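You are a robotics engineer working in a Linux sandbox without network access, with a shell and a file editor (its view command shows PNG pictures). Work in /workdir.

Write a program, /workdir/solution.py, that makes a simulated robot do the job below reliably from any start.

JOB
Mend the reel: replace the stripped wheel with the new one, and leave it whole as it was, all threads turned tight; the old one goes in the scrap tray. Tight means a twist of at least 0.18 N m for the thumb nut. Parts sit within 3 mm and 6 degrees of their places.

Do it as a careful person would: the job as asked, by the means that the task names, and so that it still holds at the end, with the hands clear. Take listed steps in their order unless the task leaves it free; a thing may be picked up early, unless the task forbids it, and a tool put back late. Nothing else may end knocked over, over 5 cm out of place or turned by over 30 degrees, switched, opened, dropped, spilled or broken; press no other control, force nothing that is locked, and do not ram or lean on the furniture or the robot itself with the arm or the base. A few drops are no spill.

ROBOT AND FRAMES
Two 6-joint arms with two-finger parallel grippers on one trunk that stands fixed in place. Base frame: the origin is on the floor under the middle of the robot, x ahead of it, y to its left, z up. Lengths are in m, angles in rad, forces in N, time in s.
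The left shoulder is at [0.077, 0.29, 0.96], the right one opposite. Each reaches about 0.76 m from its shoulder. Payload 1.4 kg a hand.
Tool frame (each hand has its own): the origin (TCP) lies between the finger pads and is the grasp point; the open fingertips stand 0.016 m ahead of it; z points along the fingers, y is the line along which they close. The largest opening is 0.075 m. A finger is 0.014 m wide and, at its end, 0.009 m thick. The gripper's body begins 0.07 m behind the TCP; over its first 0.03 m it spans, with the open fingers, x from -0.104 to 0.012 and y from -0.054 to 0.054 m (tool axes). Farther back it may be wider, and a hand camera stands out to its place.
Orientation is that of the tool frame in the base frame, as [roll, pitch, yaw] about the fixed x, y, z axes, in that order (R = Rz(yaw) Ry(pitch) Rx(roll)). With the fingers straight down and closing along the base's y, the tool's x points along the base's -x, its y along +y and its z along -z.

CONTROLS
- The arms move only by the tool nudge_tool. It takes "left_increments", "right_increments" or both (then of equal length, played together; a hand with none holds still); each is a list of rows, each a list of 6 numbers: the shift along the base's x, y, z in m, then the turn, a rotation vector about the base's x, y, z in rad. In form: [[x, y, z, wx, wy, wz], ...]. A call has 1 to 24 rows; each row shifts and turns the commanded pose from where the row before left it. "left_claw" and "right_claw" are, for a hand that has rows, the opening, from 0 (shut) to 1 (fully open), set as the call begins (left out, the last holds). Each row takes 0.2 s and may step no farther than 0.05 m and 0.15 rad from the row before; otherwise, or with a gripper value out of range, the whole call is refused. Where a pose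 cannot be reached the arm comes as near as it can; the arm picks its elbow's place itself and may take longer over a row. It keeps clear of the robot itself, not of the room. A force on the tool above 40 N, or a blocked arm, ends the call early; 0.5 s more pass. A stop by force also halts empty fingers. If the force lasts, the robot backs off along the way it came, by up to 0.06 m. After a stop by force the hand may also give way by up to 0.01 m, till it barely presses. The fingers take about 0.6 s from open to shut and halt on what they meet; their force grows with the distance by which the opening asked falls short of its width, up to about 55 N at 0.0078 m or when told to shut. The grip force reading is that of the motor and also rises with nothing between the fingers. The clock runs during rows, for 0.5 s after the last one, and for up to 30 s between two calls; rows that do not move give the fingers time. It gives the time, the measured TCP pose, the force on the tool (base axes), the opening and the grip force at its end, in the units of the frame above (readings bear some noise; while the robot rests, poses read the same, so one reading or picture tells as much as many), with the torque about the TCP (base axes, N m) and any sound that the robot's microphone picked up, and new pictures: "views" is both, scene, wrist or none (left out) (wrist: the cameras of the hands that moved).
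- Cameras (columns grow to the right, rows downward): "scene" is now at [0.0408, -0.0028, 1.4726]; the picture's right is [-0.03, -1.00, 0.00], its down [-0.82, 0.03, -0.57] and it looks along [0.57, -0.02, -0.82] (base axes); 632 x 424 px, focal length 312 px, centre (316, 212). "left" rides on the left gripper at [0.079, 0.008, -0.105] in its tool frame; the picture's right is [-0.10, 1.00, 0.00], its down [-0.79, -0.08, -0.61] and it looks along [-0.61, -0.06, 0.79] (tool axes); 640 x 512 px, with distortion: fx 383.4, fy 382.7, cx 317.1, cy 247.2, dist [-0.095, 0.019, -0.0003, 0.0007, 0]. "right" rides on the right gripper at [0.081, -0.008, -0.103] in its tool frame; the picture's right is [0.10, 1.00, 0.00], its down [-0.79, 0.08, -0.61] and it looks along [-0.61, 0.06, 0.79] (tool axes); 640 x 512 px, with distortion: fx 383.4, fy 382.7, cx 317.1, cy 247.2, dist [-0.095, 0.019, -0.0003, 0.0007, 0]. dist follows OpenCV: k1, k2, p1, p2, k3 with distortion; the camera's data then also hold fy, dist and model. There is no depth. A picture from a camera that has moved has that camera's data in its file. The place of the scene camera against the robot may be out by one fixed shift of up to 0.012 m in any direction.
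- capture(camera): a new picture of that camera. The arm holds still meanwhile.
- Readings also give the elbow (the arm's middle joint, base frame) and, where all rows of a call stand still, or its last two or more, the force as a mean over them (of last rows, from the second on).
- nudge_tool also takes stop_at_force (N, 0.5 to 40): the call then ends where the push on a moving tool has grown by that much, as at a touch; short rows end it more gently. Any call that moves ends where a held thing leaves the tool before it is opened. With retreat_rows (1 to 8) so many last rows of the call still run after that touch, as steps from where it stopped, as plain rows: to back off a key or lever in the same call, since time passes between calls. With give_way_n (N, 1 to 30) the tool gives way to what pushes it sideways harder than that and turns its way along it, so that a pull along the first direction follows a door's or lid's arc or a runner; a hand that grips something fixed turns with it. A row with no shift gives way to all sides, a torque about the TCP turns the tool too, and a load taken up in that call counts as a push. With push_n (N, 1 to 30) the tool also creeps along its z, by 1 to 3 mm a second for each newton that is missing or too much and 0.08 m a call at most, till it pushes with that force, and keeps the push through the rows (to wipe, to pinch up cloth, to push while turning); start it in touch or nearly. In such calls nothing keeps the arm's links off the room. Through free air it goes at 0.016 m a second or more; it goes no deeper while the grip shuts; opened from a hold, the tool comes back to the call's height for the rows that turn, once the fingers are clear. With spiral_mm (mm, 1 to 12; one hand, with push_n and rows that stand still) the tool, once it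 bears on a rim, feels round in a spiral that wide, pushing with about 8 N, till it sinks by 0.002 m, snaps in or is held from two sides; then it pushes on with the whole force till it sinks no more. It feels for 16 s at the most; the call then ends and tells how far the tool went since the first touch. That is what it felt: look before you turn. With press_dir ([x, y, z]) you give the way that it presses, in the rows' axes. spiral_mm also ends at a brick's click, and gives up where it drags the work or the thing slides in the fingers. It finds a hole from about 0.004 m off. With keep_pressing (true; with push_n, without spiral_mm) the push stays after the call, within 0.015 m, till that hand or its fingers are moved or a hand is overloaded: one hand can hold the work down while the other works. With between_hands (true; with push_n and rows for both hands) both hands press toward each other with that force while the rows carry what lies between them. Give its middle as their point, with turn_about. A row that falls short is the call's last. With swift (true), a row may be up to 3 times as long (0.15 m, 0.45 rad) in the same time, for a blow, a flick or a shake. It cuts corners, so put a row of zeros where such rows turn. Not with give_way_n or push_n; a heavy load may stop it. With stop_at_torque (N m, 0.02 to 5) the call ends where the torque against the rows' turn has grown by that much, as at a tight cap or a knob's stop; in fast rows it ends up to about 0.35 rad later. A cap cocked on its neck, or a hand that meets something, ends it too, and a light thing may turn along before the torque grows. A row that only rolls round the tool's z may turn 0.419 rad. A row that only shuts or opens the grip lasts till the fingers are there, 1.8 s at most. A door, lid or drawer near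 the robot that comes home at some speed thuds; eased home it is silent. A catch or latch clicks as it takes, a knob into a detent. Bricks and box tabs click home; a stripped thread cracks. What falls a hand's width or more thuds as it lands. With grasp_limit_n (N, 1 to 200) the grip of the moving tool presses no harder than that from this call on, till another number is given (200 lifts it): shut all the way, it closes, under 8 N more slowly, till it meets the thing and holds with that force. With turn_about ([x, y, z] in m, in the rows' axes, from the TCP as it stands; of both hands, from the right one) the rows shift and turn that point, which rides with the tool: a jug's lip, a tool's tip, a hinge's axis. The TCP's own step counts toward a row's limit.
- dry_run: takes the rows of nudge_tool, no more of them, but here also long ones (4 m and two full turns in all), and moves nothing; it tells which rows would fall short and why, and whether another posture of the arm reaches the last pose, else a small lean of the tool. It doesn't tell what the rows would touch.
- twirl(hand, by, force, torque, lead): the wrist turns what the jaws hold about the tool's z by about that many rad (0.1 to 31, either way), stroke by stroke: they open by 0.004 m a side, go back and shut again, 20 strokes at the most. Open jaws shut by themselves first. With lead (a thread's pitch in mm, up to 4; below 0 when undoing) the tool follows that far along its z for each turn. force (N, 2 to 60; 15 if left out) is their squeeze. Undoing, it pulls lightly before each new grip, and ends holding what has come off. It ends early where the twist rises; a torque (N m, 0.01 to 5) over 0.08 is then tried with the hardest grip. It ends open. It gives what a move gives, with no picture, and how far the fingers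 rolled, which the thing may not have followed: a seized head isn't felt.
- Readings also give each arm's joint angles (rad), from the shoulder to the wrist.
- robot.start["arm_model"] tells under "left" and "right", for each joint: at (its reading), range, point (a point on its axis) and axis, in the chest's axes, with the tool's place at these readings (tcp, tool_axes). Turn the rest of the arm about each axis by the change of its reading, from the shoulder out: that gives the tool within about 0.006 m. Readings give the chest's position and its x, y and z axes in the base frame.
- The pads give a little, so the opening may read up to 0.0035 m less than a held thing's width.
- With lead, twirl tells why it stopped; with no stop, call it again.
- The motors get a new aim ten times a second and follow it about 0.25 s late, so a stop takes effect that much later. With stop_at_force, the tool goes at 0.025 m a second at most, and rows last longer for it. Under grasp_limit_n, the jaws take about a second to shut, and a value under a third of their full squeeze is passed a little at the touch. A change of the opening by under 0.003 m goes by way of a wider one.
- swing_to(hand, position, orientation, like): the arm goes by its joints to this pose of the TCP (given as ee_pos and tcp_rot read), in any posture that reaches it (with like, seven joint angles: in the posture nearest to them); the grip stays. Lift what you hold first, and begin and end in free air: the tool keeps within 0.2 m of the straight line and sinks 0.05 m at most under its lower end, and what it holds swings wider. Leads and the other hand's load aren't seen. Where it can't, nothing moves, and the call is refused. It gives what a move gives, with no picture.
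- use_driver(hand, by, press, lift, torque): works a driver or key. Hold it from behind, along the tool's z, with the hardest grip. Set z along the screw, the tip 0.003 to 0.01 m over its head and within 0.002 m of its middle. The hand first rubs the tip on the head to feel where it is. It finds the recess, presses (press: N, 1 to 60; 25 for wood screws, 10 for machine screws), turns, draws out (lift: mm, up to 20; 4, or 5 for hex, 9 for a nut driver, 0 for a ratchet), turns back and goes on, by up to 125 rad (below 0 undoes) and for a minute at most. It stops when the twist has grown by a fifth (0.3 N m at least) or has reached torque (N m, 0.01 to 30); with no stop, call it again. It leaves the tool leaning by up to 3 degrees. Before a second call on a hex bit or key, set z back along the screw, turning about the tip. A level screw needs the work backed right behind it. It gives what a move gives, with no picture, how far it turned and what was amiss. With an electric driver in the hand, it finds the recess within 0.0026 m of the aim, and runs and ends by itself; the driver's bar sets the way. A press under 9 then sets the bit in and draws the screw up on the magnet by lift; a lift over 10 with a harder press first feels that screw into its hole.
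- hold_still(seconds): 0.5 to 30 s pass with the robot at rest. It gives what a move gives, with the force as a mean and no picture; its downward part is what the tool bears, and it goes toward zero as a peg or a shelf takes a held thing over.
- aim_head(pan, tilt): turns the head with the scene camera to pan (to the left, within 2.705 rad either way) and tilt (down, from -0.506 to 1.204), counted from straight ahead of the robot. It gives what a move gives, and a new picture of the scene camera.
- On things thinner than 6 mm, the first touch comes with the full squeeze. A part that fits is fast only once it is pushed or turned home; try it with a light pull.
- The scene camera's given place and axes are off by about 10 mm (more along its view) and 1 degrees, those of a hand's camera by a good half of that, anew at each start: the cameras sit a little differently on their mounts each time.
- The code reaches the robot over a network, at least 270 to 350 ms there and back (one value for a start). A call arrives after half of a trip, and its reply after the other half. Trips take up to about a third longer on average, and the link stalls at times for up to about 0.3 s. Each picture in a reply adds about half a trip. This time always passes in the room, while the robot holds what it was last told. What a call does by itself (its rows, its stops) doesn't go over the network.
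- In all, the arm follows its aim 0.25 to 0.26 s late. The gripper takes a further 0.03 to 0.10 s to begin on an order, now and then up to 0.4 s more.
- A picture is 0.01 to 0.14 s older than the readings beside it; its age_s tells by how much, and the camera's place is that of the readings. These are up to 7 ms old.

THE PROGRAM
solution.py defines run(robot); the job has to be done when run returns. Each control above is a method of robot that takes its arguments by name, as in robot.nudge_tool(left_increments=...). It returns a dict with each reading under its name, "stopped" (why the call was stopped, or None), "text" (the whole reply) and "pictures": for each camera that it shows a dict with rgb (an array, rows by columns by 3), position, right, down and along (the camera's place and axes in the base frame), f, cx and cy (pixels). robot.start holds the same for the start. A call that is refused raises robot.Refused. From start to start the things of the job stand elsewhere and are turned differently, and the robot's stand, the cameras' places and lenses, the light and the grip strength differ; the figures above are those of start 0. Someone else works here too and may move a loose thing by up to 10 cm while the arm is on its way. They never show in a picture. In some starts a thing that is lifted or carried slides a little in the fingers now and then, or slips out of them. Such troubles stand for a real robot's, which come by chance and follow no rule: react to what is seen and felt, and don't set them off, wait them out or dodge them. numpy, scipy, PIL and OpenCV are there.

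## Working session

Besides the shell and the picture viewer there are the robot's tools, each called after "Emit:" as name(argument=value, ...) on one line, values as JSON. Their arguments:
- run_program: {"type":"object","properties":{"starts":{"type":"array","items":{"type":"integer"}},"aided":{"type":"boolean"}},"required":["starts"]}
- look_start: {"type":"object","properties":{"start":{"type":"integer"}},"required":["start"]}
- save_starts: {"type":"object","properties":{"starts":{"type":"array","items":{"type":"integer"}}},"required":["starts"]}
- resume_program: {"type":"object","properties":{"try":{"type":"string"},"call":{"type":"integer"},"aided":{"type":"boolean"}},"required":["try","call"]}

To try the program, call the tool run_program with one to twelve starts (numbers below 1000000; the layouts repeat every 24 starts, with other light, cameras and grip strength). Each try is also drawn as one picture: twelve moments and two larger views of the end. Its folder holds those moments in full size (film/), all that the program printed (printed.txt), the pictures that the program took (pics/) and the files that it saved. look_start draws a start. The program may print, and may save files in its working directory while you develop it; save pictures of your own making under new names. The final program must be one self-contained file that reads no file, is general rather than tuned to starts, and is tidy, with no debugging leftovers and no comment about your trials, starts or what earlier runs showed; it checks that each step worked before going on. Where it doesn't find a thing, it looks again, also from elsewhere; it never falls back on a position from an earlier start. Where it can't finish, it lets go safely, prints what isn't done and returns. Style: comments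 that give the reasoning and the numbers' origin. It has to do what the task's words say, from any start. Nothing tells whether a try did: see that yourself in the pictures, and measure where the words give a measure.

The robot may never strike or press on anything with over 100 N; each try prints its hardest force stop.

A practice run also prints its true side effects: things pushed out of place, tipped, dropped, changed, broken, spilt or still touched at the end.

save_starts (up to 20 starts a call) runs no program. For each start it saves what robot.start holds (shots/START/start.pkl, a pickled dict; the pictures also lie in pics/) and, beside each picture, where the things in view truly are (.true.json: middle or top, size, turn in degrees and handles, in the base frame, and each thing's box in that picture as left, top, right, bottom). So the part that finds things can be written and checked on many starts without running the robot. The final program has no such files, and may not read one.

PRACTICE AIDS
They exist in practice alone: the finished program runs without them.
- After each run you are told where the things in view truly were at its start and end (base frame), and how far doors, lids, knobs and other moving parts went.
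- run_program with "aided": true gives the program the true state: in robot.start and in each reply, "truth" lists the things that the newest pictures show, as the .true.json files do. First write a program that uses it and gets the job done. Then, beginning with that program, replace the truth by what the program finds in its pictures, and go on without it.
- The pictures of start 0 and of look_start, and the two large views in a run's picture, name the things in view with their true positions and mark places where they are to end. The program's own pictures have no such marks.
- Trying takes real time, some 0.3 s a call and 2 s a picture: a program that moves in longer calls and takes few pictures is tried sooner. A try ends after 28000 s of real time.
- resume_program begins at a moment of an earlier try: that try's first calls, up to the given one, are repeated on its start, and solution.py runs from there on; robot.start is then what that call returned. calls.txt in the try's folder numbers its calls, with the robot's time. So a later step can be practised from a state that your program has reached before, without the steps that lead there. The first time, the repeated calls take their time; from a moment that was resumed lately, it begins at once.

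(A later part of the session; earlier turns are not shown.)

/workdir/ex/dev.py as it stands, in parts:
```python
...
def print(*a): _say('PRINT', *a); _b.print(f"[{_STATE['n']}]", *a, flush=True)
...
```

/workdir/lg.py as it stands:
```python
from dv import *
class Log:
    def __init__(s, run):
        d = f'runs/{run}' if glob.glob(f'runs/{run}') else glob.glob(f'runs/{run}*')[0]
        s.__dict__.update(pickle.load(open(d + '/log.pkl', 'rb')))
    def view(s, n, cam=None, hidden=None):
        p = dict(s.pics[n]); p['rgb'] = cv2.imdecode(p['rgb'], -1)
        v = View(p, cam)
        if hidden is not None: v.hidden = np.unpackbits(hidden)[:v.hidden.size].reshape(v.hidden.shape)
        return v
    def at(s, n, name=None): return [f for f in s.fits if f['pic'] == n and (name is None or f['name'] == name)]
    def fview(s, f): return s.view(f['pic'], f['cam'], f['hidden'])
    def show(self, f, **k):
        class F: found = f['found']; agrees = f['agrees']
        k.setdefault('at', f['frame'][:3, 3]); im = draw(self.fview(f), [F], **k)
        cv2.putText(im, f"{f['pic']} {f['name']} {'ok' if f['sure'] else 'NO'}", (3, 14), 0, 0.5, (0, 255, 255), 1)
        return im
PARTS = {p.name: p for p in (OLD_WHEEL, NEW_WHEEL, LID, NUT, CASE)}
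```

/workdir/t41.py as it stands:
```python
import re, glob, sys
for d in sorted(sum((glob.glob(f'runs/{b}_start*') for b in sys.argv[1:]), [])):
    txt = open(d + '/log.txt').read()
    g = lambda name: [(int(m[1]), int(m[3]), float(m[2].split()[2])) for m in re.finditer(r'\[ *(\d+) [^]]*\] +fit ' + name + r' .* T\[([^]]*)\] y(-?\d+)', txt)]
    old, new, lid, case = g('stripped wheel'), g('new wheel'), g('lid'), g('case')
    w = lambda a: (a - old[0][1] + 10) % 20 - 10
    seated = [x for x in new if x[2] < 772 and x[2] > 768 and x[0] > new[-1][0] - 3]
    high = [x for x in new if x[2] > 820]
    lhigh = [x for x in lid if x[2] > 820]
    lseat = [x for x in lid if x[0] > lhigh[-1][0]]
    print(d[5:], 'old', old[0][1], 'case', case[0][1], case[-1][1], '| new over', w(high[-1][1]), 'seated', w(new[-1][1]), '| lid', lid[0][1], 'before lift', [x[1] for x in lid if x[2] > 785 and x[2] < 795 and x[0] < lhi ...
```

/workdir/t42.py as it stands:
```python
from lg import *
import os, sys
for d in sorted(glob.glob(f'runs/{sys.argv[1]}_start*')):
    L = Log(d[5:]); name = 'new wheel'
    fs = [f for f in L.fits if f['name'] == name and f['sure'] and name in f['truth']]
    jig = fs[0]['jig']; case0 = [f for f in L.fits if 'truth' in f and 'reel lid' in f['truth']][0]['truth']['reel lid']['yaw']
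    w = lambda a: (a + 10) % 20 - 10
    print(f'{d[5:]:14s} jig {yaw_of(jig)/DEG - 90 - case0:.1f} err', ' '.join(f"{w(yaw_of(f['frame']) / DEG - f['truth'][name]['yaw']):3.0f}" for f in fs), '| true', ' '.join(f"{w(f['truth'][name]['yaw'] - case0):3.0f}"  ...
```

Emit:
run_program(starts=[1063,1064,1065,1066,1067,1068,1069,1070,1071,1072,1073,1074], aided=true)

```text
start 1063: the program ran to its end; ended at 915 s after 395 calls; force stops 0; side effects: none; picture: runs/031_start1063/film.png
truly, at the start (base frame, m): reel case middle [0.501, -0.12, 0.785], turned -90.0 degrees; new wheel middle [0.595, -0.327, 0.752], turned -149.0 degrees; reel lid middle [0.49, -0.12, 0.79], turned -90.0 degrees; thumb nut middle [0.49, -0.12, 0.809], turned -90.0 degrees; scrap tray top [0.6, 0.07, 0.744], turned -90.0 degrees; scrap tray middle [0.6, 0.07, 0.755], turned -90.0 degrees
truly, at the end (base frame, m): reel case middle [0.501, -0.119, 0.785], turned -92.0 degrees; new wheel middle [0.49, -0.118, 0.77], turned -133.0 degrees; reel lid middle [0.49, -0.119, 0.79], turned -91.0 degrees; thumb nut middle [0.49, -0.119, 0.809], turned -84.0 degrees; stripped wheel middle [0.583, 0.059, 0.756], turned -75.0 degrees; scrap tray top [0.6, 0.07, 0.744], turned -90.0 degrees
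[395] The reel is mended.

start 1064: the program ran to its end; ended at 958 s after 406 calls; force stops 0; side effects: none; picture: runs/031_start1064/film.png
truly, at the start (base frame, m): reel case middle [0.401, -0.17, 0.785], turned -90.0 degrees; new wheel middle [0.318, -0.293, 0.752], turned 53.0 degrees; reel lid middle [0.39, -0.17, 0.79], turned -90.0 degrees; thumb nut middle [0.39, -0.17, 0.809], turned -90.0 degrees; scrap tray top [0.5, 0.02, 0.744], turned -90.0 degrees; scrap tray middle [0.5, 0.02, 0.755], turned -90.0 degrees; leaflet middle [0.612, -0.28, 0.873], turned -88.0 degrees
truly, at the end (base frame, m): reel case middle [0.401, -0.169, 0.785], turned -91.0 degrees; new wheel middle [0.39, -0.168, 0.77], turned 71.0 degrees; reel lid middle [0.39, -0.168, 0.79], turned -89.0 degrees; thumb nut middle [0.39, -0.169, 0.809], turned -83.0 degrees; stripped wheel middle [0.479, 0.004, 0.756], turned -73.0 degrees; scrap tray top [0.5, 0.02, 0.744], turned -90.0 degrees; leaflet middle [0.612, -0.28, 0.873], turned -88.0 degrees
[213] The new wheel is held up 58 mm above its seat; lining it up again.
[406] The reel is mended.

start 1065: the program ran to its end; ended at 910 s after 380 calls; force stops 0; side effects: none; picture: runs/031_start1065/film.png
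truly, at the start (base frame, m): reel case middle [0.501, -0.07, 0.785], turned -90.0 degrees; new wheel middle [0.395, -0.055, 0.752], turned 39.0 degrees; reel lid middle [0.49, -0.07, 0.79], turned -90.0 degrees; thumb nut middle [0.49, -0.07, 0.809], turned -90.0 degrees; scrap tray top [0.6, 0.12, 0.744], turned -90.0 degrees; scrap tray middle [0.6, 0.12, 0.755], turned -90.0 degrees
truly, at the end (base frame, m): reel case middle [0.501, -0.069, 0.785], turned -91.0 degrees; new wheel middle [0.49, -0.068, 0.77], turned 30.0 degrees; reel lid middle [0.49, -0.069, 0.79], turned -88.0 degrees; thumb nut middle [0.49, -0.069, 0.809], turned -86.0 degrees; stripped wheel middle [0.579, 0.102, 0.756], turned -79.0 degrees; scrap tray top [0.6, 0.12, 0.744], turned -90.0 degrees
[380] The reel is mended.

start 1066: the program ran to its end; ended at 1030 s after 438 calls; force stops 0; side effects: none; picture: runs/031_start1066/film.png
truly, at the start (base frame, m): reel case middle [0.501, -0.12, 0.785], turned -90.0 degrees; new wheel middle [0.407, -0.253, 0.752], turned 147.0 degrees; reel lid middle [0.49, -0.12, 0.79], turned -90.0 degrees; thumb nut middle [0.49, -0.12, 0.809], turned -90.0 degrees; scrap tray top [0.6, 0.07, 0.744], turned -90.0 degrees; scrap tray middle [0.6, 0.07, 0.755], turned -90.0 degrees
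truly, at the end (base frame, m): reel case middle [0.501, -0.119, 0.785], turned -92.0 degrees; reel lid middle [0.489, -0.119, 0.79], turned -91.0 degrees; thumb nut middle [0.49, -0.119, 0.809], turned -84.0 degrees; stripped wheel middle [0.578, 0.056, 0.756], turned -76.0 degrees; scrap tray top [0.6, 0.07, 0.744], turned -90.0 degrees
[178] Trouble: the new wheel is not where it was.
[312] The thumb nut is held up 5 mm above its seat; lining it up again.
[438] The reel is mended.

start 1067: the program ran to its end; ended at 985 s after 417 calls; force stops 0; side effects: none; picture: runs/031_start1067/film.png
truly, at the start (base frame, m): reel case middle [0.446, -0.05, 0.785], turned -135.0 degrees; new wheel middle [0.526, -0.145, 0.752], turned -78.0 degrees; reel lid middle [0.438, -0.042, 0.79], turned -135.0 degrees; thumb nut middle [0.438, -0.042, 0.809], turned -135.0 degrees; scrap tray top [0.651, 0.014, 0.744], turned -135.0 degrees; leaflet middle [0.671, -0.237, 0.873], turned -133.0 degrees; scrap tray middle [0.651, 0.014, 0.755], turned -135.0 degrees
truly, at the end (base frame, m): reel case middle [0.447, -0.049, 0.785], turned -137.0 degrees; reel lid middle [0.439, -0.041, 0.79], turned -134.0 degrees; thumb nut middle [0.439, -0.041, 0.809], turned 49.0 degrees; stripped wheel middle [0.635, 0.023, 0.756], turned -117.0 degrees; scrap tray top [0.651, 0.014, 0.744], turned -135.0 degrees
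[239] Trouble: the lid is not where it was.
[417] The reel is mended.

start 1068: the program ran to its end; ended at 925 s after 389 calls; force stops 0; side effects: none; picture: runs/031_start1068/film.png
truly, at the start (base frame, m): reel case middle [0.501, -0.07, 0.785], turned -90.0 degrees; new wheel middle [0.401, -0.07, 0.752], turned 117.0 degrees; reel lid middle [0.49, -0.07, 0.79], turned -90.0 degrees; thumb nut middle [0.49, -0.07, 0.809], turned -90.0 degrees; scrap tray top [0.6, 0.12, 0.744], turned -90.0 degrees; scrap tray middle [0.6, 0.12, 0.755], turned -90.0 degrees
truly, at the end (base frame, m): reel case middle [0.501, -0.069, 0.785], turned -92.0 degrees; reel lid middle [0.49, -0.069, 0.79], turned -91.0 degrees; thumb nut middle [0.49, -0.069, 0.809], turned -85.0 degrees; stripped wheel middle [0.602, 0.121, 0.756], turned -64.0 degrees; scrap tray top [0.6, 0.12, 0.744], turned -90.0 degrees
[389] The reel is mended.

start 1069: the program ran to its end; ended at 922 s after 392 calls; force stops 0; side effects: none; picture: runs/031_start1069/film.png
truly, at the start (base frame, m): reel case middle [0.401, -0.17, 0.785], turned -90.0 degrees; new wheel middle [0.48, -0.322, 0.752], turned 114.0 degrees; reel lid middle [0.39, -0.17, 0.79], turned -90.0 degrees; thumb nut middle [0.39, -0.17, 0.809], turned -90.0 degrees; scrap tray top [0.5, 0.02, 0.744], turned -90.0 degrees; scrap tray middle [0.5, 0.02, 0.755], turned -90.0 degrees; leaflet middle [0.698, -0.24, 0.873], turned -90.0 degrees
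truly, at the end (base frame, m): reel case middle [0.401, -0.169, 0.785], turned -91.0 degrees; new wheel middle [0.389, -0.169, 0.77], turned 129.0 degrees; reel lid middle [0.39, -0.168, 0.79], turned -88.0 degrees; thumb nut middle [0.39, -0.169, 0.809], turned -85.0 degrees; stripped wheel middle [0.502, 0.021, 0.756], turned -73.0 degrees; scrap tray top [0.5, 0.02, 0.744], turned -90.0 degrees
[216] Trouble: the lid is not where it was.
[392] The reel is mended.

start 1070: the program ran to its end; ended at 980 s after 396 calls; force stops 0; side effects: none; picture: runs/031_start1070/film.png
truly, at the start (base frame, m): reel case middle [0.501, -0.07, 0.785], turned -90.0 degrees; new wheel middle [0.526, -0.205, 0.752], turned 30.0 degrees; reel lid middle [0.49, -0.07, 0.79], turned -90.0 degrees; thumb nut middle [0.49, -0.07, 0.809], turned -90.0 degrees; scrap tray top [0.6, 0.12, 0.744], turned -90.0 degrees; scrap tray middle [0.6, 0.12, 0.755], turned -90.0 degrees
truly, at the end (base frame, m): reel case middle [0.501, -0.069, 0.785], turned -91.0 degrees; new wheel middle [0.49, -0.069, 0.77], turned 49.0 degrees; reel lid middle [0.49, -0.068, 0.79], turned -89.0 degrees; thumb nut middle [0.49, -0.069, 0.809], turned -70.0 degrees; stripped wheel middle [0.583, 0.103, 0.756], turned -78.0 degrees; scrap tray top [0.6, 0.12, 0.744], turned -90.0 degrees
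[179] Trouble: the new wheel is not where it was.
[396] The reel is mended.

start 1071: the program ran to its end; ended at 854 s after 377 calls; force stops 0; side effects: none; picture: runs/031_start1071/film.png
truly, at the start (base frame, m): reel case middle [0.401, -0.17, 0.785], turned -90.0 degrees; new wheel middle [0.418, -0.375, 0.752], turned -134.0 degrees; reel lid middle [0.39, -0.17, 0.79], turned -90.0 degrees; thumb nut middle [0.39, -0.17, 0.809], turned -90.0 degrees; scrap tray top [0.5, 0.02, 0.744], turned -90.0 degrees; scrap tray middle [0.5, 0.02, 0.755], turned -90.0 degrees; leaflet middle [0.625, -0.333, 0.873], turned -92.0 degrees
truly, at the end (base frame, m): reel case middle [0.401, -0.169, 0.785], turned -91.0 degrees; new wheel middle [0.39, -0.168, 0.77], turned -111.0 degrees; reel lid middle [0.39, -0.168, 0.79], turned -90.0 degrees; thumb nut middle [0.39, -0.169, 0.809], turned -84.0 degrees; stripped wheel middle [0.485, 0.008, 0.756], turned -73.0 degrees; scrap tray top [0.5, 0.02, 0.744], turned -90.0 degrees; leaflet middle [0.625, -0.333, 0.873], turned -92.0 degrees
[377] The reel is mended.

start 1072: the program ran to its end; ended at 898 s after 379 calls; force stops 0; side effects: none; picture: runs/031_start1072/film.png
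truly, at the start (base frame, m): reel case middle [0.451, -0.17, 0.785], turned -90.0 degrees; new wheel middle [0.488, -0.346, 0.752], turned 115.0 degrees; reel lid middle [0.44, -0.17, 0.79], turned -90.0 degrees; thumb nut middle [0.44, -0.17, 0.809], turned -90.0 degrees; scrap tray top [0.55, 0.02, 0.744], turned -90.0 degrees; scrap tray middle [0.55, 0.02, 0.755], turned -90.0 degrees
truly, at the end (base frame, m): reel case middle [0.451, -0.169, 0.785], turned -92.0 degrees; new wheel middle [0.44, -0.169, 0.77], turned 128.0 degrees; reel lid middle [0.44, -0.168, 0.79], turned -94.0 degrees; thumb nut middle [0.44, -0.169, 0.809], turned -86.0 degrees; stripped wheel middle [0.541, 0.013, 0.756], turned -75.0 degrees; scrap tray top [0.55, 0.02, 0.744], turned -90.0 degrees
[379] The reel is mended.

start 1073: the program ran to its end; ended at 883 s after 383 calls; force stops 0; side effects: none; picture: runs/031_start1073/film.png
truly, at the start (base frame, m): reel case middle [0.501, -0.12, 0.785], turned -90.0 degrees; new wheel middle [0.613, -0.096, 0.752], turned -6.0 degrees; reel lid middle [0.49, -0.12, 0.79], turned -90.0 degrees; thumb nut middle [0.49, -0.12, 0.809], turned -90.0 degrees; scrap tray top [0.6, 0.07, 0.744], turned -90.0 degrees; scrap tray middle [0.6, 0.07, 0.755], turned -90.0 degrees
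truly, at the end (base frame, m): reel case middle [0.501, -0.119, 0.785], turned -91.0 degrees; new wheel middle [0.49, -0.118, 0.77], turned -31.0 degrees; reel lid middle [0.489, -0.119, 0.79], turned -88.0 degrees; thumb nut middle [0.49, -0.119, 0.809], turned -80.0 degrees; stripped wheel middle [0.583, 0.055, 0.756], turned -76.0 degrees; scrap tray top [0.6, 0.07, 0.744], turned -90.0 degrees
[383] The reel is mended.

start 1074: the program ran to its end; ended at 1010 s after 434 calls; force stops 0; side effects: none; picture: runs/031_start1074/film.png
truly, at the start (base frame, m): reel case middle [0.501, 0.03, 0.785], turned -90.0 degrees; new wheel middle [0.576, -0.165, 0.752], turned 174.0 degrees; reel lid middle [0.49, 0.03, 0.79], turned -90.0 degrees; thumb nut middle [0.49, 0.03, 0.809], turned -90.0 degrees; scrap tray top [0.6, 0.22, 0.744], turned -90.0 degrees; scrap tray middle [0.6, 0.22, 0.755], turned -90.0 degrees
truly, at the end (base frame, m): reel case middle [0.501, 0.031, 0.785], turned -92.0 degrees; reel lid middle [0.489, 0.032, 0.79], turned -82.0 degrees; thumb nut middle [0.49, 0.031, 0.809], turned -133.0 degrees; stripped wheel middle [0.587, 0.222, 0.756], turned -69.0 degrees; scrap tray top [0.6, 0.22, 0.744], turned -90.0 degrees; scrap tray middle [0.6, 0.22, 0.755], turned -90.0 degrees
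[273] The thumb nut is held up 6 mm above its seat; lining it up again.
[434] The reel is mended.
```

```bash
cd /workdir && python t42.py 031; python t41.py 031; cat runs/031_start1063/printed.txt | head -30; ls runs/031_start1063
```

```text
031_start1063  jig 0.3 err  -0  -0  -0  -0  -0  -0  -1 | true   1   1   1   1   6   1   1
031_start1064  jig 0.8 err  -0  -0  -0  -0  -0   0  -0  -0  -0 | true   3   3   3   3   2   2   2   2   2
031_start1065  jig -0.5 err  -1  -1  -1  -1  -1  -1  -1 | true   9   9   9   9   0   0   0
031_start1066  jig -0.1 err  -1  -1  -0  -1  -0  -0  -0  -0  -1 | true  -8  -8  -8  -8   0   0   0   0   0
031_start1067  jig -0.3 err  -1  -1  -1  -1  -1  -1  -1 | true  -3  -3  -3  -3  -7   1   1
031_start1068  jig -0.1 err  -1  -1  -1  -0  -1  -1  -1 | true   7   7   7   6   0   0   0
031_start1069  jig -0.5 err  -1  -1  -1  -2  -1  -1  -1 | true   4   4   4   4   7   0   0
031_start1070  jig 0.2 err  -0  -0  -0  -0  -1  -1  -1 | true   0   0   0   0   4   1   1
031_start1071  jig 0.8 err   0   0   0  -1  -0  -0   0 | true  -4  -4  -4  -3  -9   1   1
031_start1072  jig -0.5 err  -1  -1  -1  -1  -1  -1  -1 | true   5   5   5   5   9   1   1
031_start1073  jig 0.1 err  -0  -0  -1  -1  -1  -0  -1 | true   4   4   4   4   1   1   2
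031_start1074  jig 0.4 err  -0  -0  -0  -1   0  -0  -1 | true   4   4   4   4   5   1   1
031_start1063 old -89 case -89 -89 | new over 0 seated 0 | lid -90 before lift -89 over -88 seated -88 end -91
031_start1064 old -88 case -89 -90 | new over 0 seated 0 | lid -90 before lift -87 over -88 seated -88 end -89
031_start1065 old -89 case -90 -90 | new over -1 seated -1 | lid -90 before lift -89 over -88 seated -88 end -88
031_start1066 old -89 case -89 -89 | new over -1 seated -1 | lid -90 before lift -89 over -89 seated -88 end -91
031_start1067 old -133 case -133 -134 | new over -1 seated -1 | lid -135 before lift -133 over -133 seated -133 end -134
031_start1068 old -87 case -89 -90 | new over -3 seated -3 | lid -90 before lift -87 over -87 seated -87 end -91
031_start1069 old -90 case -90 -91 | new over 0 seated 0 | lid -90 before lift -88 over -88 seated -88 end -88
031_start1070 old -88 case -89 -90 | new over -1 seated -1 | lid -90 before lift -88 over -88 seated -88 end -89
031_start1071 old -89 case -89 -89 | new over 0 seated 0 | lid -90 before lift -88 over -88 seated -88 end -90
031_start1072 old -88 case -89 -89 | new over -1 seated -1 | lid -90 before lift -87 over -86 seated -87 end -94
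031_start1073 old -87 case -89 -89 | new over -2 seated -1 | lid -90 before lift -86 over -86 seated -86 end -88
031_start1074 old -88 case -89 -90 | new over -1 seated -1 | lid -90 before lift -88 over -79 seated -79 end -82
[395] The reel is mended.
calls.txt
film
film.png
log.pkl
log.txt
pics
printed.txt
solution.py
```

```bash
cd /workdir && cp -r src src_031 && sh build.sh final && python -c "import solution; print(solution.run)" && cat src/a_geom.py src/b_vision.py
```

```text
<function run at 0x7f47fdb89120>
"""Mends the ratchet reel.

The thumb nut and the lid come off and wait on the bench, the stripped wheel goes into the scrap tray,
the new wheel goes onto the post, and the lid and the nut go back on; the nut is turned tight.

The arms read their own place millimetres and degrees wrong, while the nut fits its stud within half a
millimetre. So all work is done in the frame of the reel's plate: the head camera finds things roughly,
and every picture from a hand that shows the plate tells where that hand truly is. Parts are measured by
fitting their outlines, also while they are in the fingers. Job keeps note of where each part is and
picks the next step from that, so after a trouble it goes on from what is then seen.

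Lengths are in m and angles in rad; poses are 4 x 4 matrices.
"""

from functools import partial
from itertools import islice, product

import cv2
import numpy as np
from scipy import ndimage
from scipy.linalg import block_diag
from scipy.spatial.transform import Rotation

MM = 0.001
DEG = np.pi / 180
UP = np.array([0.0, 0.0, 1.0])
FINGERS_DOWN = np.diag([-1.0, 1.0, -1.0])


# ------------------------------------------------------------------------------ geometry

def turn(vector):
    return cv2.Rodrigues(np.asarray(vector, float))[0]


def turn_of(matrix):
    return Rotation.from_matrix(matrix).as_rotvec()


def pose(rotation=np.eye(3), place=(0, 0, 0)):
    result = np.eye(4)
    result[:3, :3], result[:3, 3] = rotation, place
    return result


def inverse(frame):
    return pose(frame[:3, :3].T, -frame[:3, :3].T @ frame[:3, 3])


def carry(frame, points):
    return np.asarray(points, float) @ frame[:3, :3].T + frame[:3, 3]


def gap(goal, now):
    """Shift and turn (six numbers, outer axes) that lead from one pose to another."""
    return np.r_[goal[:3, 3] - now[:3, 3], turn_of(goal[:3, :3] @ now[:3, :3].T)]


def moved(frame, step):
    return pose(turn(step[3:]) @ frame[:3, :3], frame[:3, 3] + step[:3])


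def unit(vectors):
    vectors = np.asarray(vectors, float)
    return vectors / np.maximum(np.linalg.norm(vectors, axis=-1, keepdims=True), 1e-12)


def squared_up(matrix):
    return Rotation.from_matrix(matrix).as_matrix()


def wrapped(angle):
    return (angle + np.pi) % (2 * np.pi) - np.pi


def heading(angle):
    return np.stack([np.cos(angle), np.sin(angle), np.zeros_like(angle)], -1)


def bearing(vector):
    return np.arctan2(vector[1], vector[0])


def upright(place, yaw=0.0):
    return pose(turn(yaw * UP), place)


def shifted(frame, shift):
    return pose(frame[:3, :3], frame[:3, 3] + shift)


def swung(frame, rotation, pivot):
    """The frame, turned by a rotation vector about a point."""
    matrix = turn(rotation)
    return pose(matrix, pivot - matrix @ pivot) @ frame


def tilt_of(frame):
    return np.arccos(frame[2, 2].clip(-1, 1))


def yaw_of(frame):
    return bearing(frame[:3, 0])


def levelled(frame):
    """The frame, stood upright by the shortest turn."""
    return pose(turn(unit(np.cross(frame[:3, 2], UP)) * tilt_of(frame)) @ frame[:3, :3], frame[:3, 3])


def spread(shifts, turns, axes=np.eye(3)):
    """Covariance of a pose, from one sigma along and about each of the axes."""
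    both = np.kron(np.eye(2), axes)
    return both @ np.diag(np.r_[np.ones(3) * shifts, np.ones(3) * turns] ** 2) @ both.T


def circle(count):
    return heading(2 * np.pi * (np.arange(count) + 0.5) / count)


def cylinder(radius, low, high):
    return np.r_[radius * circle(24) + low * UP, radius * circle(24) + high * UP]


def box(xs, ys, zs):
    return np.array([[x, y, z] for x in xs for y in ys for z in zs], float)


def lattice(*halves_and_steps):
    axes = [step * np.arange(-round(half / step), round(half / step) + 1) for half, step in halves_and_steps]
    return np.stack(np.meshgrid(*axes, indexing="ij"), -1).reshape(-1, len(axes))


class Chain:
    """Kinematics of one arm, from the robot's own arm model."""

    def __init__(self, start, side):
        model = start["arm_model"][side]
        self.used = [i for i, (low, high) in enumerate(model["range"]) if high > low]
        self.zero = np.array(model["at"])[self.used]
        self.low, self.high = np.array(model["range"])[self.used].T
        self.points = np.array(model["point"])[self.used] + start["chest position"]
        self.axes = unit(np.array(model["axis"])[self.used])
        self.tool = pose(squared_up(np.array(model["tool_axes"]).T),
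                         np.add(model["tcp"], start["chest position"]))

    def forward(self, joints):
        """Tool pose, and the place and direction of every joint's axis."""
        frame, points, axes = np.eye(4), [], []
        for axis, point, angle in zip(self.axes, self.points, joints - self.zero):
            points.append(carry(frame, point))
            axes.append(frame[:3, :3] @ axis)
            rotation = turn(axis * angle)
            frame = frame @ pose(rotation, point - rotation @ point)
        return frame @ self.tool, np.array(points), np.array(axes)

    def tool_at(self, joints):
        return self.forward(joints)[0]

    def jacobian(self, joints):
        tool, points, axes = self.forward(joints)
        return tool, np.hstack([np.cross(axes, tool[:3, 3] - points), axes]).T

    def solve(self, goal, joints):
        """Joint angles for a pose, range ignored; None where the arm is too short."""
        joints = np.array(joints, float)
        for _ in range(50):  # damped Newton steps, kept short so that the arm stays in its posture
            tool, jacobian = self.jacobian(joints)
            error = gap(goal, tool)
            if np.abs(error).max() < 1e-6:
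                return joints
            step = np.linalg.solve(jacobian.T @ jacobian + 1e-6 * np.eye(6), jacobian.T @ error)
            joints += step * min(1.0, 0.3 / np.abs(step).max())
        return None

    def facing(self, joints, goal):
        """The same joints, with the last one rolled so that the tool faces much as it does at goal."""
        tool, _, axes = self.forward(joints)
        return joints + np.eye(6)[5] * (gap(goal, tool)[3:] @ axes[5])

    def slack(self, joints):
        """Angle left to the nearest end of any joint's range."""
        return -1.0 if joints is None else np.minimum(joints - self.low, self.high - joints).min()


# ------------------------------------------------------------------------------ pictures

class View:
    """A picture with its lens and the camera's pose (x right, y down, z along the view)."""

    def __init__(self, picture, frame=None):
        self.rgb = np.asarray(picture["rgb"])[..., :3].astype(np.float32)
        self.tones = 16 * np.sqrt(self.rgb)  # spreads the darks, where the nut and fingers are
        self.height, self.width = self.rgb.shape[:2]
        self.lens = np.array([[picture["f"], 0, picture["cx"]],
                              [0, picture.get("fy", picture["f"]), picture["cy"]], [0, 0, 1.0]])
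        self.distortion = np.array(picture.get("dist", np.zeros(5)), float)
        axes = np.array([picture["right"], picture["down"], picture["along"]]).T
        self.frame = pose(squared_up(axes), picture["position"]) if frame is None else frame
        self.hidden = np.zeros((self.height, self.width), np.uint8)  # pixels that show the robot itself
        self.fixed = False  # whether the plate in the picture has told where the camera is

    @property
    def eye(self):
        return self.frame[:3, 3]

    def project(self, points):
        local = (np.asarray(points, float) - self.eye) @ self.frame[:3, :3]
        depth = np.maximum(local[..., 2], 1e-3)
        x, y = local[..., 0] / depth, local[..., 1] / depth
        k1, k2, p1, p2, k3 = self.distortion
        r2 = np.minimum(x * x + y * y, 2.0)  # the polynomial holds only near the picture
        bend = 1 + r2 * (k1 + r2 * (k2 + r2 * k3))
        u = x * bend + 2 * p1 * x * y + p2 * (r2 + 2 * x * x)
        v = y * bend + 2 * p2 * x * y + p1 * (r2 + 2 * y * y)
        return np.stack([u * self.lens[0, 0] + self.lens[0, 2],
                         v * self.lens[1, 1] + self.lens[1, 2]], -1)

    def on_level(self, pixel, level):
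        """The point at a height that a pixel shows."""
        ideal = cv2.undistortPoints(np.array([[pixel]], float), self.lens, self.distortion)
        ray = self.frame[:3, :3] @ np.append(ideal, 1)
        return self.eye + ray * (level - self.eye[2]) / min(ray[2], -0.1)

    def at(self, image, pixels):
        u, v = np.moveaxis(np.round(pixels.clip(0, [self.width - 1, self.height - 1])).astype(int), -1, 0)
        return image[v, u]

    def shows(self, pixels, border=3):
        inside = ((pixels >= border) & (pixels < np.array([self.width, self.height]) - border)).all(-1)
        return inside & (self.at(self.hidden, pixels) == 0)

    def mask_of(self, points, grow=0):
        """The pixels that the convex body with these corners covers."""
        mask = np.zeros_like(self.hidden)
        hull = cv2.convexHull(np.round(self.project(points).clip(-4000, 4000)).astype(np.int32))
        cv2.fillConvexPoly(mask, hull, 1)
        if grow:
            cv2.polylines(mask, [hull], True, 1, 2 * grow)
        return mask

    def share_of(self, colour, points):
        """The share of the points in sight that have a colour, and how many are in sight."""
        pixels = self.project(points)
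        seen = self.shows(pixels)
        return (self.at(colour(self.rgb), pixels) & seen).sum() / max(seen.sum(), 1), seen.sum()


# The colours are mostly ratios of channels, which hold through changes of exposure and a mild cast. The
# limits lie between the pixel values of the things to be told apart: the bench (teal), the plate (orange),
# the tray (scarlet), the new and the stripped wheel (azure, brown), lid and case (pale) and the nut (black).

def channels(rgb):
    return np.moveaxis(rgb + 1, -1, 0)


def teal(rgb):
    red, green, blue = channels(rgb)
    return (green > 1.12 * red) & (blue > 1.12 * red) & (blue < 1.4 * green) & (green > 30)


def warm(rgb):
    red, green, blue = channels(rgb)
    return (red > 1.15 * green) & (red > 1.4 * blue) & (red > 60)


def orange(rgb):
    red, green, blue = channels(rgb)
    return warm(rgb) & (green - blue > 0.13 * (red - blue))


def scarlet(rgb):
    return warm(rgb) & ~orange(rgb)


def azure(rgb):
    red, green, blue = channels(rgb)
    return (blue > 1.4 * green) & (blue > 1.6 * red) | (blue > 235) & (blue > 1.3 * red)


def brown(rgb):
    red, green, blue = channels(rgb)
    return (red > 1.05 * green) & (red > 1.2 * blue) & (red < 1.7 * green) & (red < 225)


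def pale(rgb):
    return (rgb.min(-1) > 115) & (rgb.min(-1) > 0.75 * rgb.max(-1))


def grey(rgb):
    red, green, blue = channels(rgb)
    return (rgb.max(-1) < 190) & (red > 0.88 * green) & (red < 1.2 * green + 8) & (blue < 1.3 * green + 8)


def black(rgb):
    red, green, _ = channels(rgb)
    return (rgb.max(-1) < 125) & (red > 0.82 * green) & (red < 1.5 * green + 8)


# ------------------------------------------------------------------------------ fitting outlines

class Edge:
    """Points along an edge of a model, in the model's own frame.

    along is the edge's direction. In a grey image, across points to the edge's darker side; in a
    colour image any change of colour counts. least is the weakest step, in levels per pixel, that
    passes for the edge, and scatter is how far in pixels a point may lie off by chance.
    """

    def __init__(self, points, along, across, image, least=3.0, scatter=0.4):
        self.points, self.along, self.across = points, along, across
        self.image, self.least, self.scatter = image, least, scatter

    def only(self, keep):
        return Edge(self.points[keep], self.along[keep], self.across[keep], self.image, self.least,
                    self.scatter)

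    def in_picture(self, view, frame):
        pixels = view.project(carry(frame, self.points))
        tangent = view.project(carry(frame, self.points + 1e-4 * self.along)) - pixels
        side = view.project(carry(frame, self.points + 1e-4 * self.across)) - pixels
        normals = unit(tangent[:, ::-1] * [-1, 1])
        return pixels, normals * np.where((normals * side).sum(1) < 0, -1, 1)[:, None]

    def strength(self, step):
        return step if self.image.ndim == 2 else np.sqrt((step ** 2).mean(-1))

    def search(self, view, frame, reach):
        """The strongest step across each point within reach pixels, to a fraction of a pixel."""
        pixels, normals = self.in_picture(view, frame)
        offsets = np.arange(-reach - 1, reach + 1.01, 0.25)
        places = (pixels[:, None] + offsets[:, None] * normals[:, None]).clip(-9, 4000).astype(np.float32)
        profile = cv2.remap(self.image, places, None, cv2.INTER_LINEAR, borderMode=cv2.BORDER_REPLICATE)
        step = self.strength(ndimage.gaussian_filter1d(profile[:, :-4] - profile[:, 4:], 1.5, axis=1))
        rows, best = np.arange(len(step)), step[:, 1:-1].argmax(1) + 1
        before, peak, after = (step[rows, best + k] for k in (-1, 0, 1))
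        bow = np.minimum(before - 2 * peak + after, -1e-9)
        offset = offsets[best + 2] + 0.25 * (0.5 * (before - after) / bow).clip(-1, 1)
        found = pixels + offset[:, None] * normals
        visible = view.shows(pixels)
        good = visible & view.shows(found) & (peak > self.least) & (peak >= np.maximum(before, after))
        return found, normals, visible, good


def line_edge(start, end, across, count, image, **options):
    start, end = np.asarray(start, float), np.asarray(end, float)
    share = 0.08 + 0.84 * (np.arange(count)[:, None] + 0.5) / count  # corners are rounded
    return Edge(start + share * (end - start), np.tile(unit(end - start), (count, 1)),
                np.tile(across, (count, 1)), image, **options)


def round_edge(radius, centre, count, image, darker_outside=True, **options):
    radial = circle(count)
    return Edge(radius * radial + centre, np.cross(UP, radial), radial if darker_outside else -radial,
                image, **options)


def joined(edges):
    first = edges[0]
    return Edge(*(np.concatenate([getattr(edge, name) for edge in edges])
                  for name in ("points", "along", "across")), first.image, first.least, first.scatter)


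class Fit:
    """Pose of a model whose edges lie on the picture's edges.

    edges_at(frame) gives the edges that can be seen with the model at that pose. The pose may leave
    the guess as covariance allows, turning about pivot. The search narrows through reaches, and
    points that disagree with the rest lose their weight. Blur makes a thing look larger or smaller
    than it is, by about the share swell; that must not be taken for its distance.

    count and share tell how many of the points in sight agree with the pose, and strain how many sigma
    it lies from the guess.
    """

    def __init__(self, view, edges_at, guess, covariance, reaches, start=None, pivot=None, swell=1e-4):
        pivot = guess[:3, 3] if pivot is None else pivot
        prior = np.linalg.inv(block_diag(covariance, swell ** 2))

        def frame_of(y):
            return shifted(swung(guess, y[3:6], pivot), y[:3])

        offset = np.eye(4) if start is None else start @ inverse(guess)
        x = np.r_[carry(offset, pivot) - pivot, turn_of(offset[:3, :3]), 0.0]
        self.frame, self.covariance, self.count, self.share, self.strain = guess, covariance, 0, 0.0, 0.0
        self.sure = False  # for the one who knows the model to judge
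        for reach in reaches:
            edges = [edge for edge in edges_at(frame_of(x)) if len(edge.points)]
            if not edges:
                return
            searches = [edge.search(view, frame_of(x), reach) for edge in edges]
            found, normals, visible, good = (np.concatenate(column) for column in zip(*searches))
            points = np.concatenate([edge.points for edge in edges])
            scatter = np.concatenate([np.full(len(edge.points), edge.scatter) for edge in edges])

            def misfit(y):
                swollen = points + y[6] * (points - points.mean(0))
                return ((view.project(carry(frame_of(y), swollen)) - found) * normals).sum(1)

            slopes = np.stack([(misfit(x + 1e-6 * axis) - misfit(x)) / 1e-6 for axis in np.eye(7)], 1)
            for ease in (1.0, 0.6, 0.3, 0.2, 0.2):
                error = misfit(x)
                weights = good / (1 + (error / np.maximum(ease * reach, scatter)) ** 2) ** 2
                # Neighbours on an edge err together: about four points tell as much as one.
                weights /= 4 * scatter ** 2
                stiffness = slopes.T @ (slopes * weights[:, None]) + prior
                x = x - np.linalg.solve(stiffness, slopes.T @ (weights * error) + prior @ x)
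        agrees = good & (np.abs(misfit(x)) < 2.5 * scatter)
        self.frame, self.covariance = frame_of(x), np.linalg.inv(stiffness)[:6, :6]
        self.count, self.share = int(agrees.sum()), agrees.sum() / max(visible.sum(), 1)
        self.strain = np.sqrt(x @ prior @ x)


def best_of(view, edges_at, frames, shifts, cap=6.0, blur=1.5):
    """That one of frames, moved by that one of shifts, at which the model's edges show best."""
    slopes, best = {}, (-np.inf, frames[0])
    for frame in frames:
        score = np.zeros(len(shifts))
        for edge in edges_at(frame):
            if id(edge.image) not in slopes:
                smooth = cv2.GaussianBlur(edge.image, (0, 0), blur)
                slopes[id(edge.image)] = np.stack([cv2.Sobel(smooth, cv2.CV_32F, *order) / -8
                                                   for order in ((1, 0), (0, 1))], -1)
            normals = edge.in_picture(view, frame)[1].astype(np.float32)
            pixels = view.project(carry(frame, edge.points)[None] + shifts[:, None])
            step = np.einsum("sp...k,pk->sp...", view.at(slopes[id(edge.image)], pixels), normals)
            score += (edge.strength(step).clip(-cap, cap) * view.shows(pixels)).sum(1)
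        if score.max() > best[0]:
            best = score.max(), shifted(frame, shifts[score.argmax()])
    return best[1]
```

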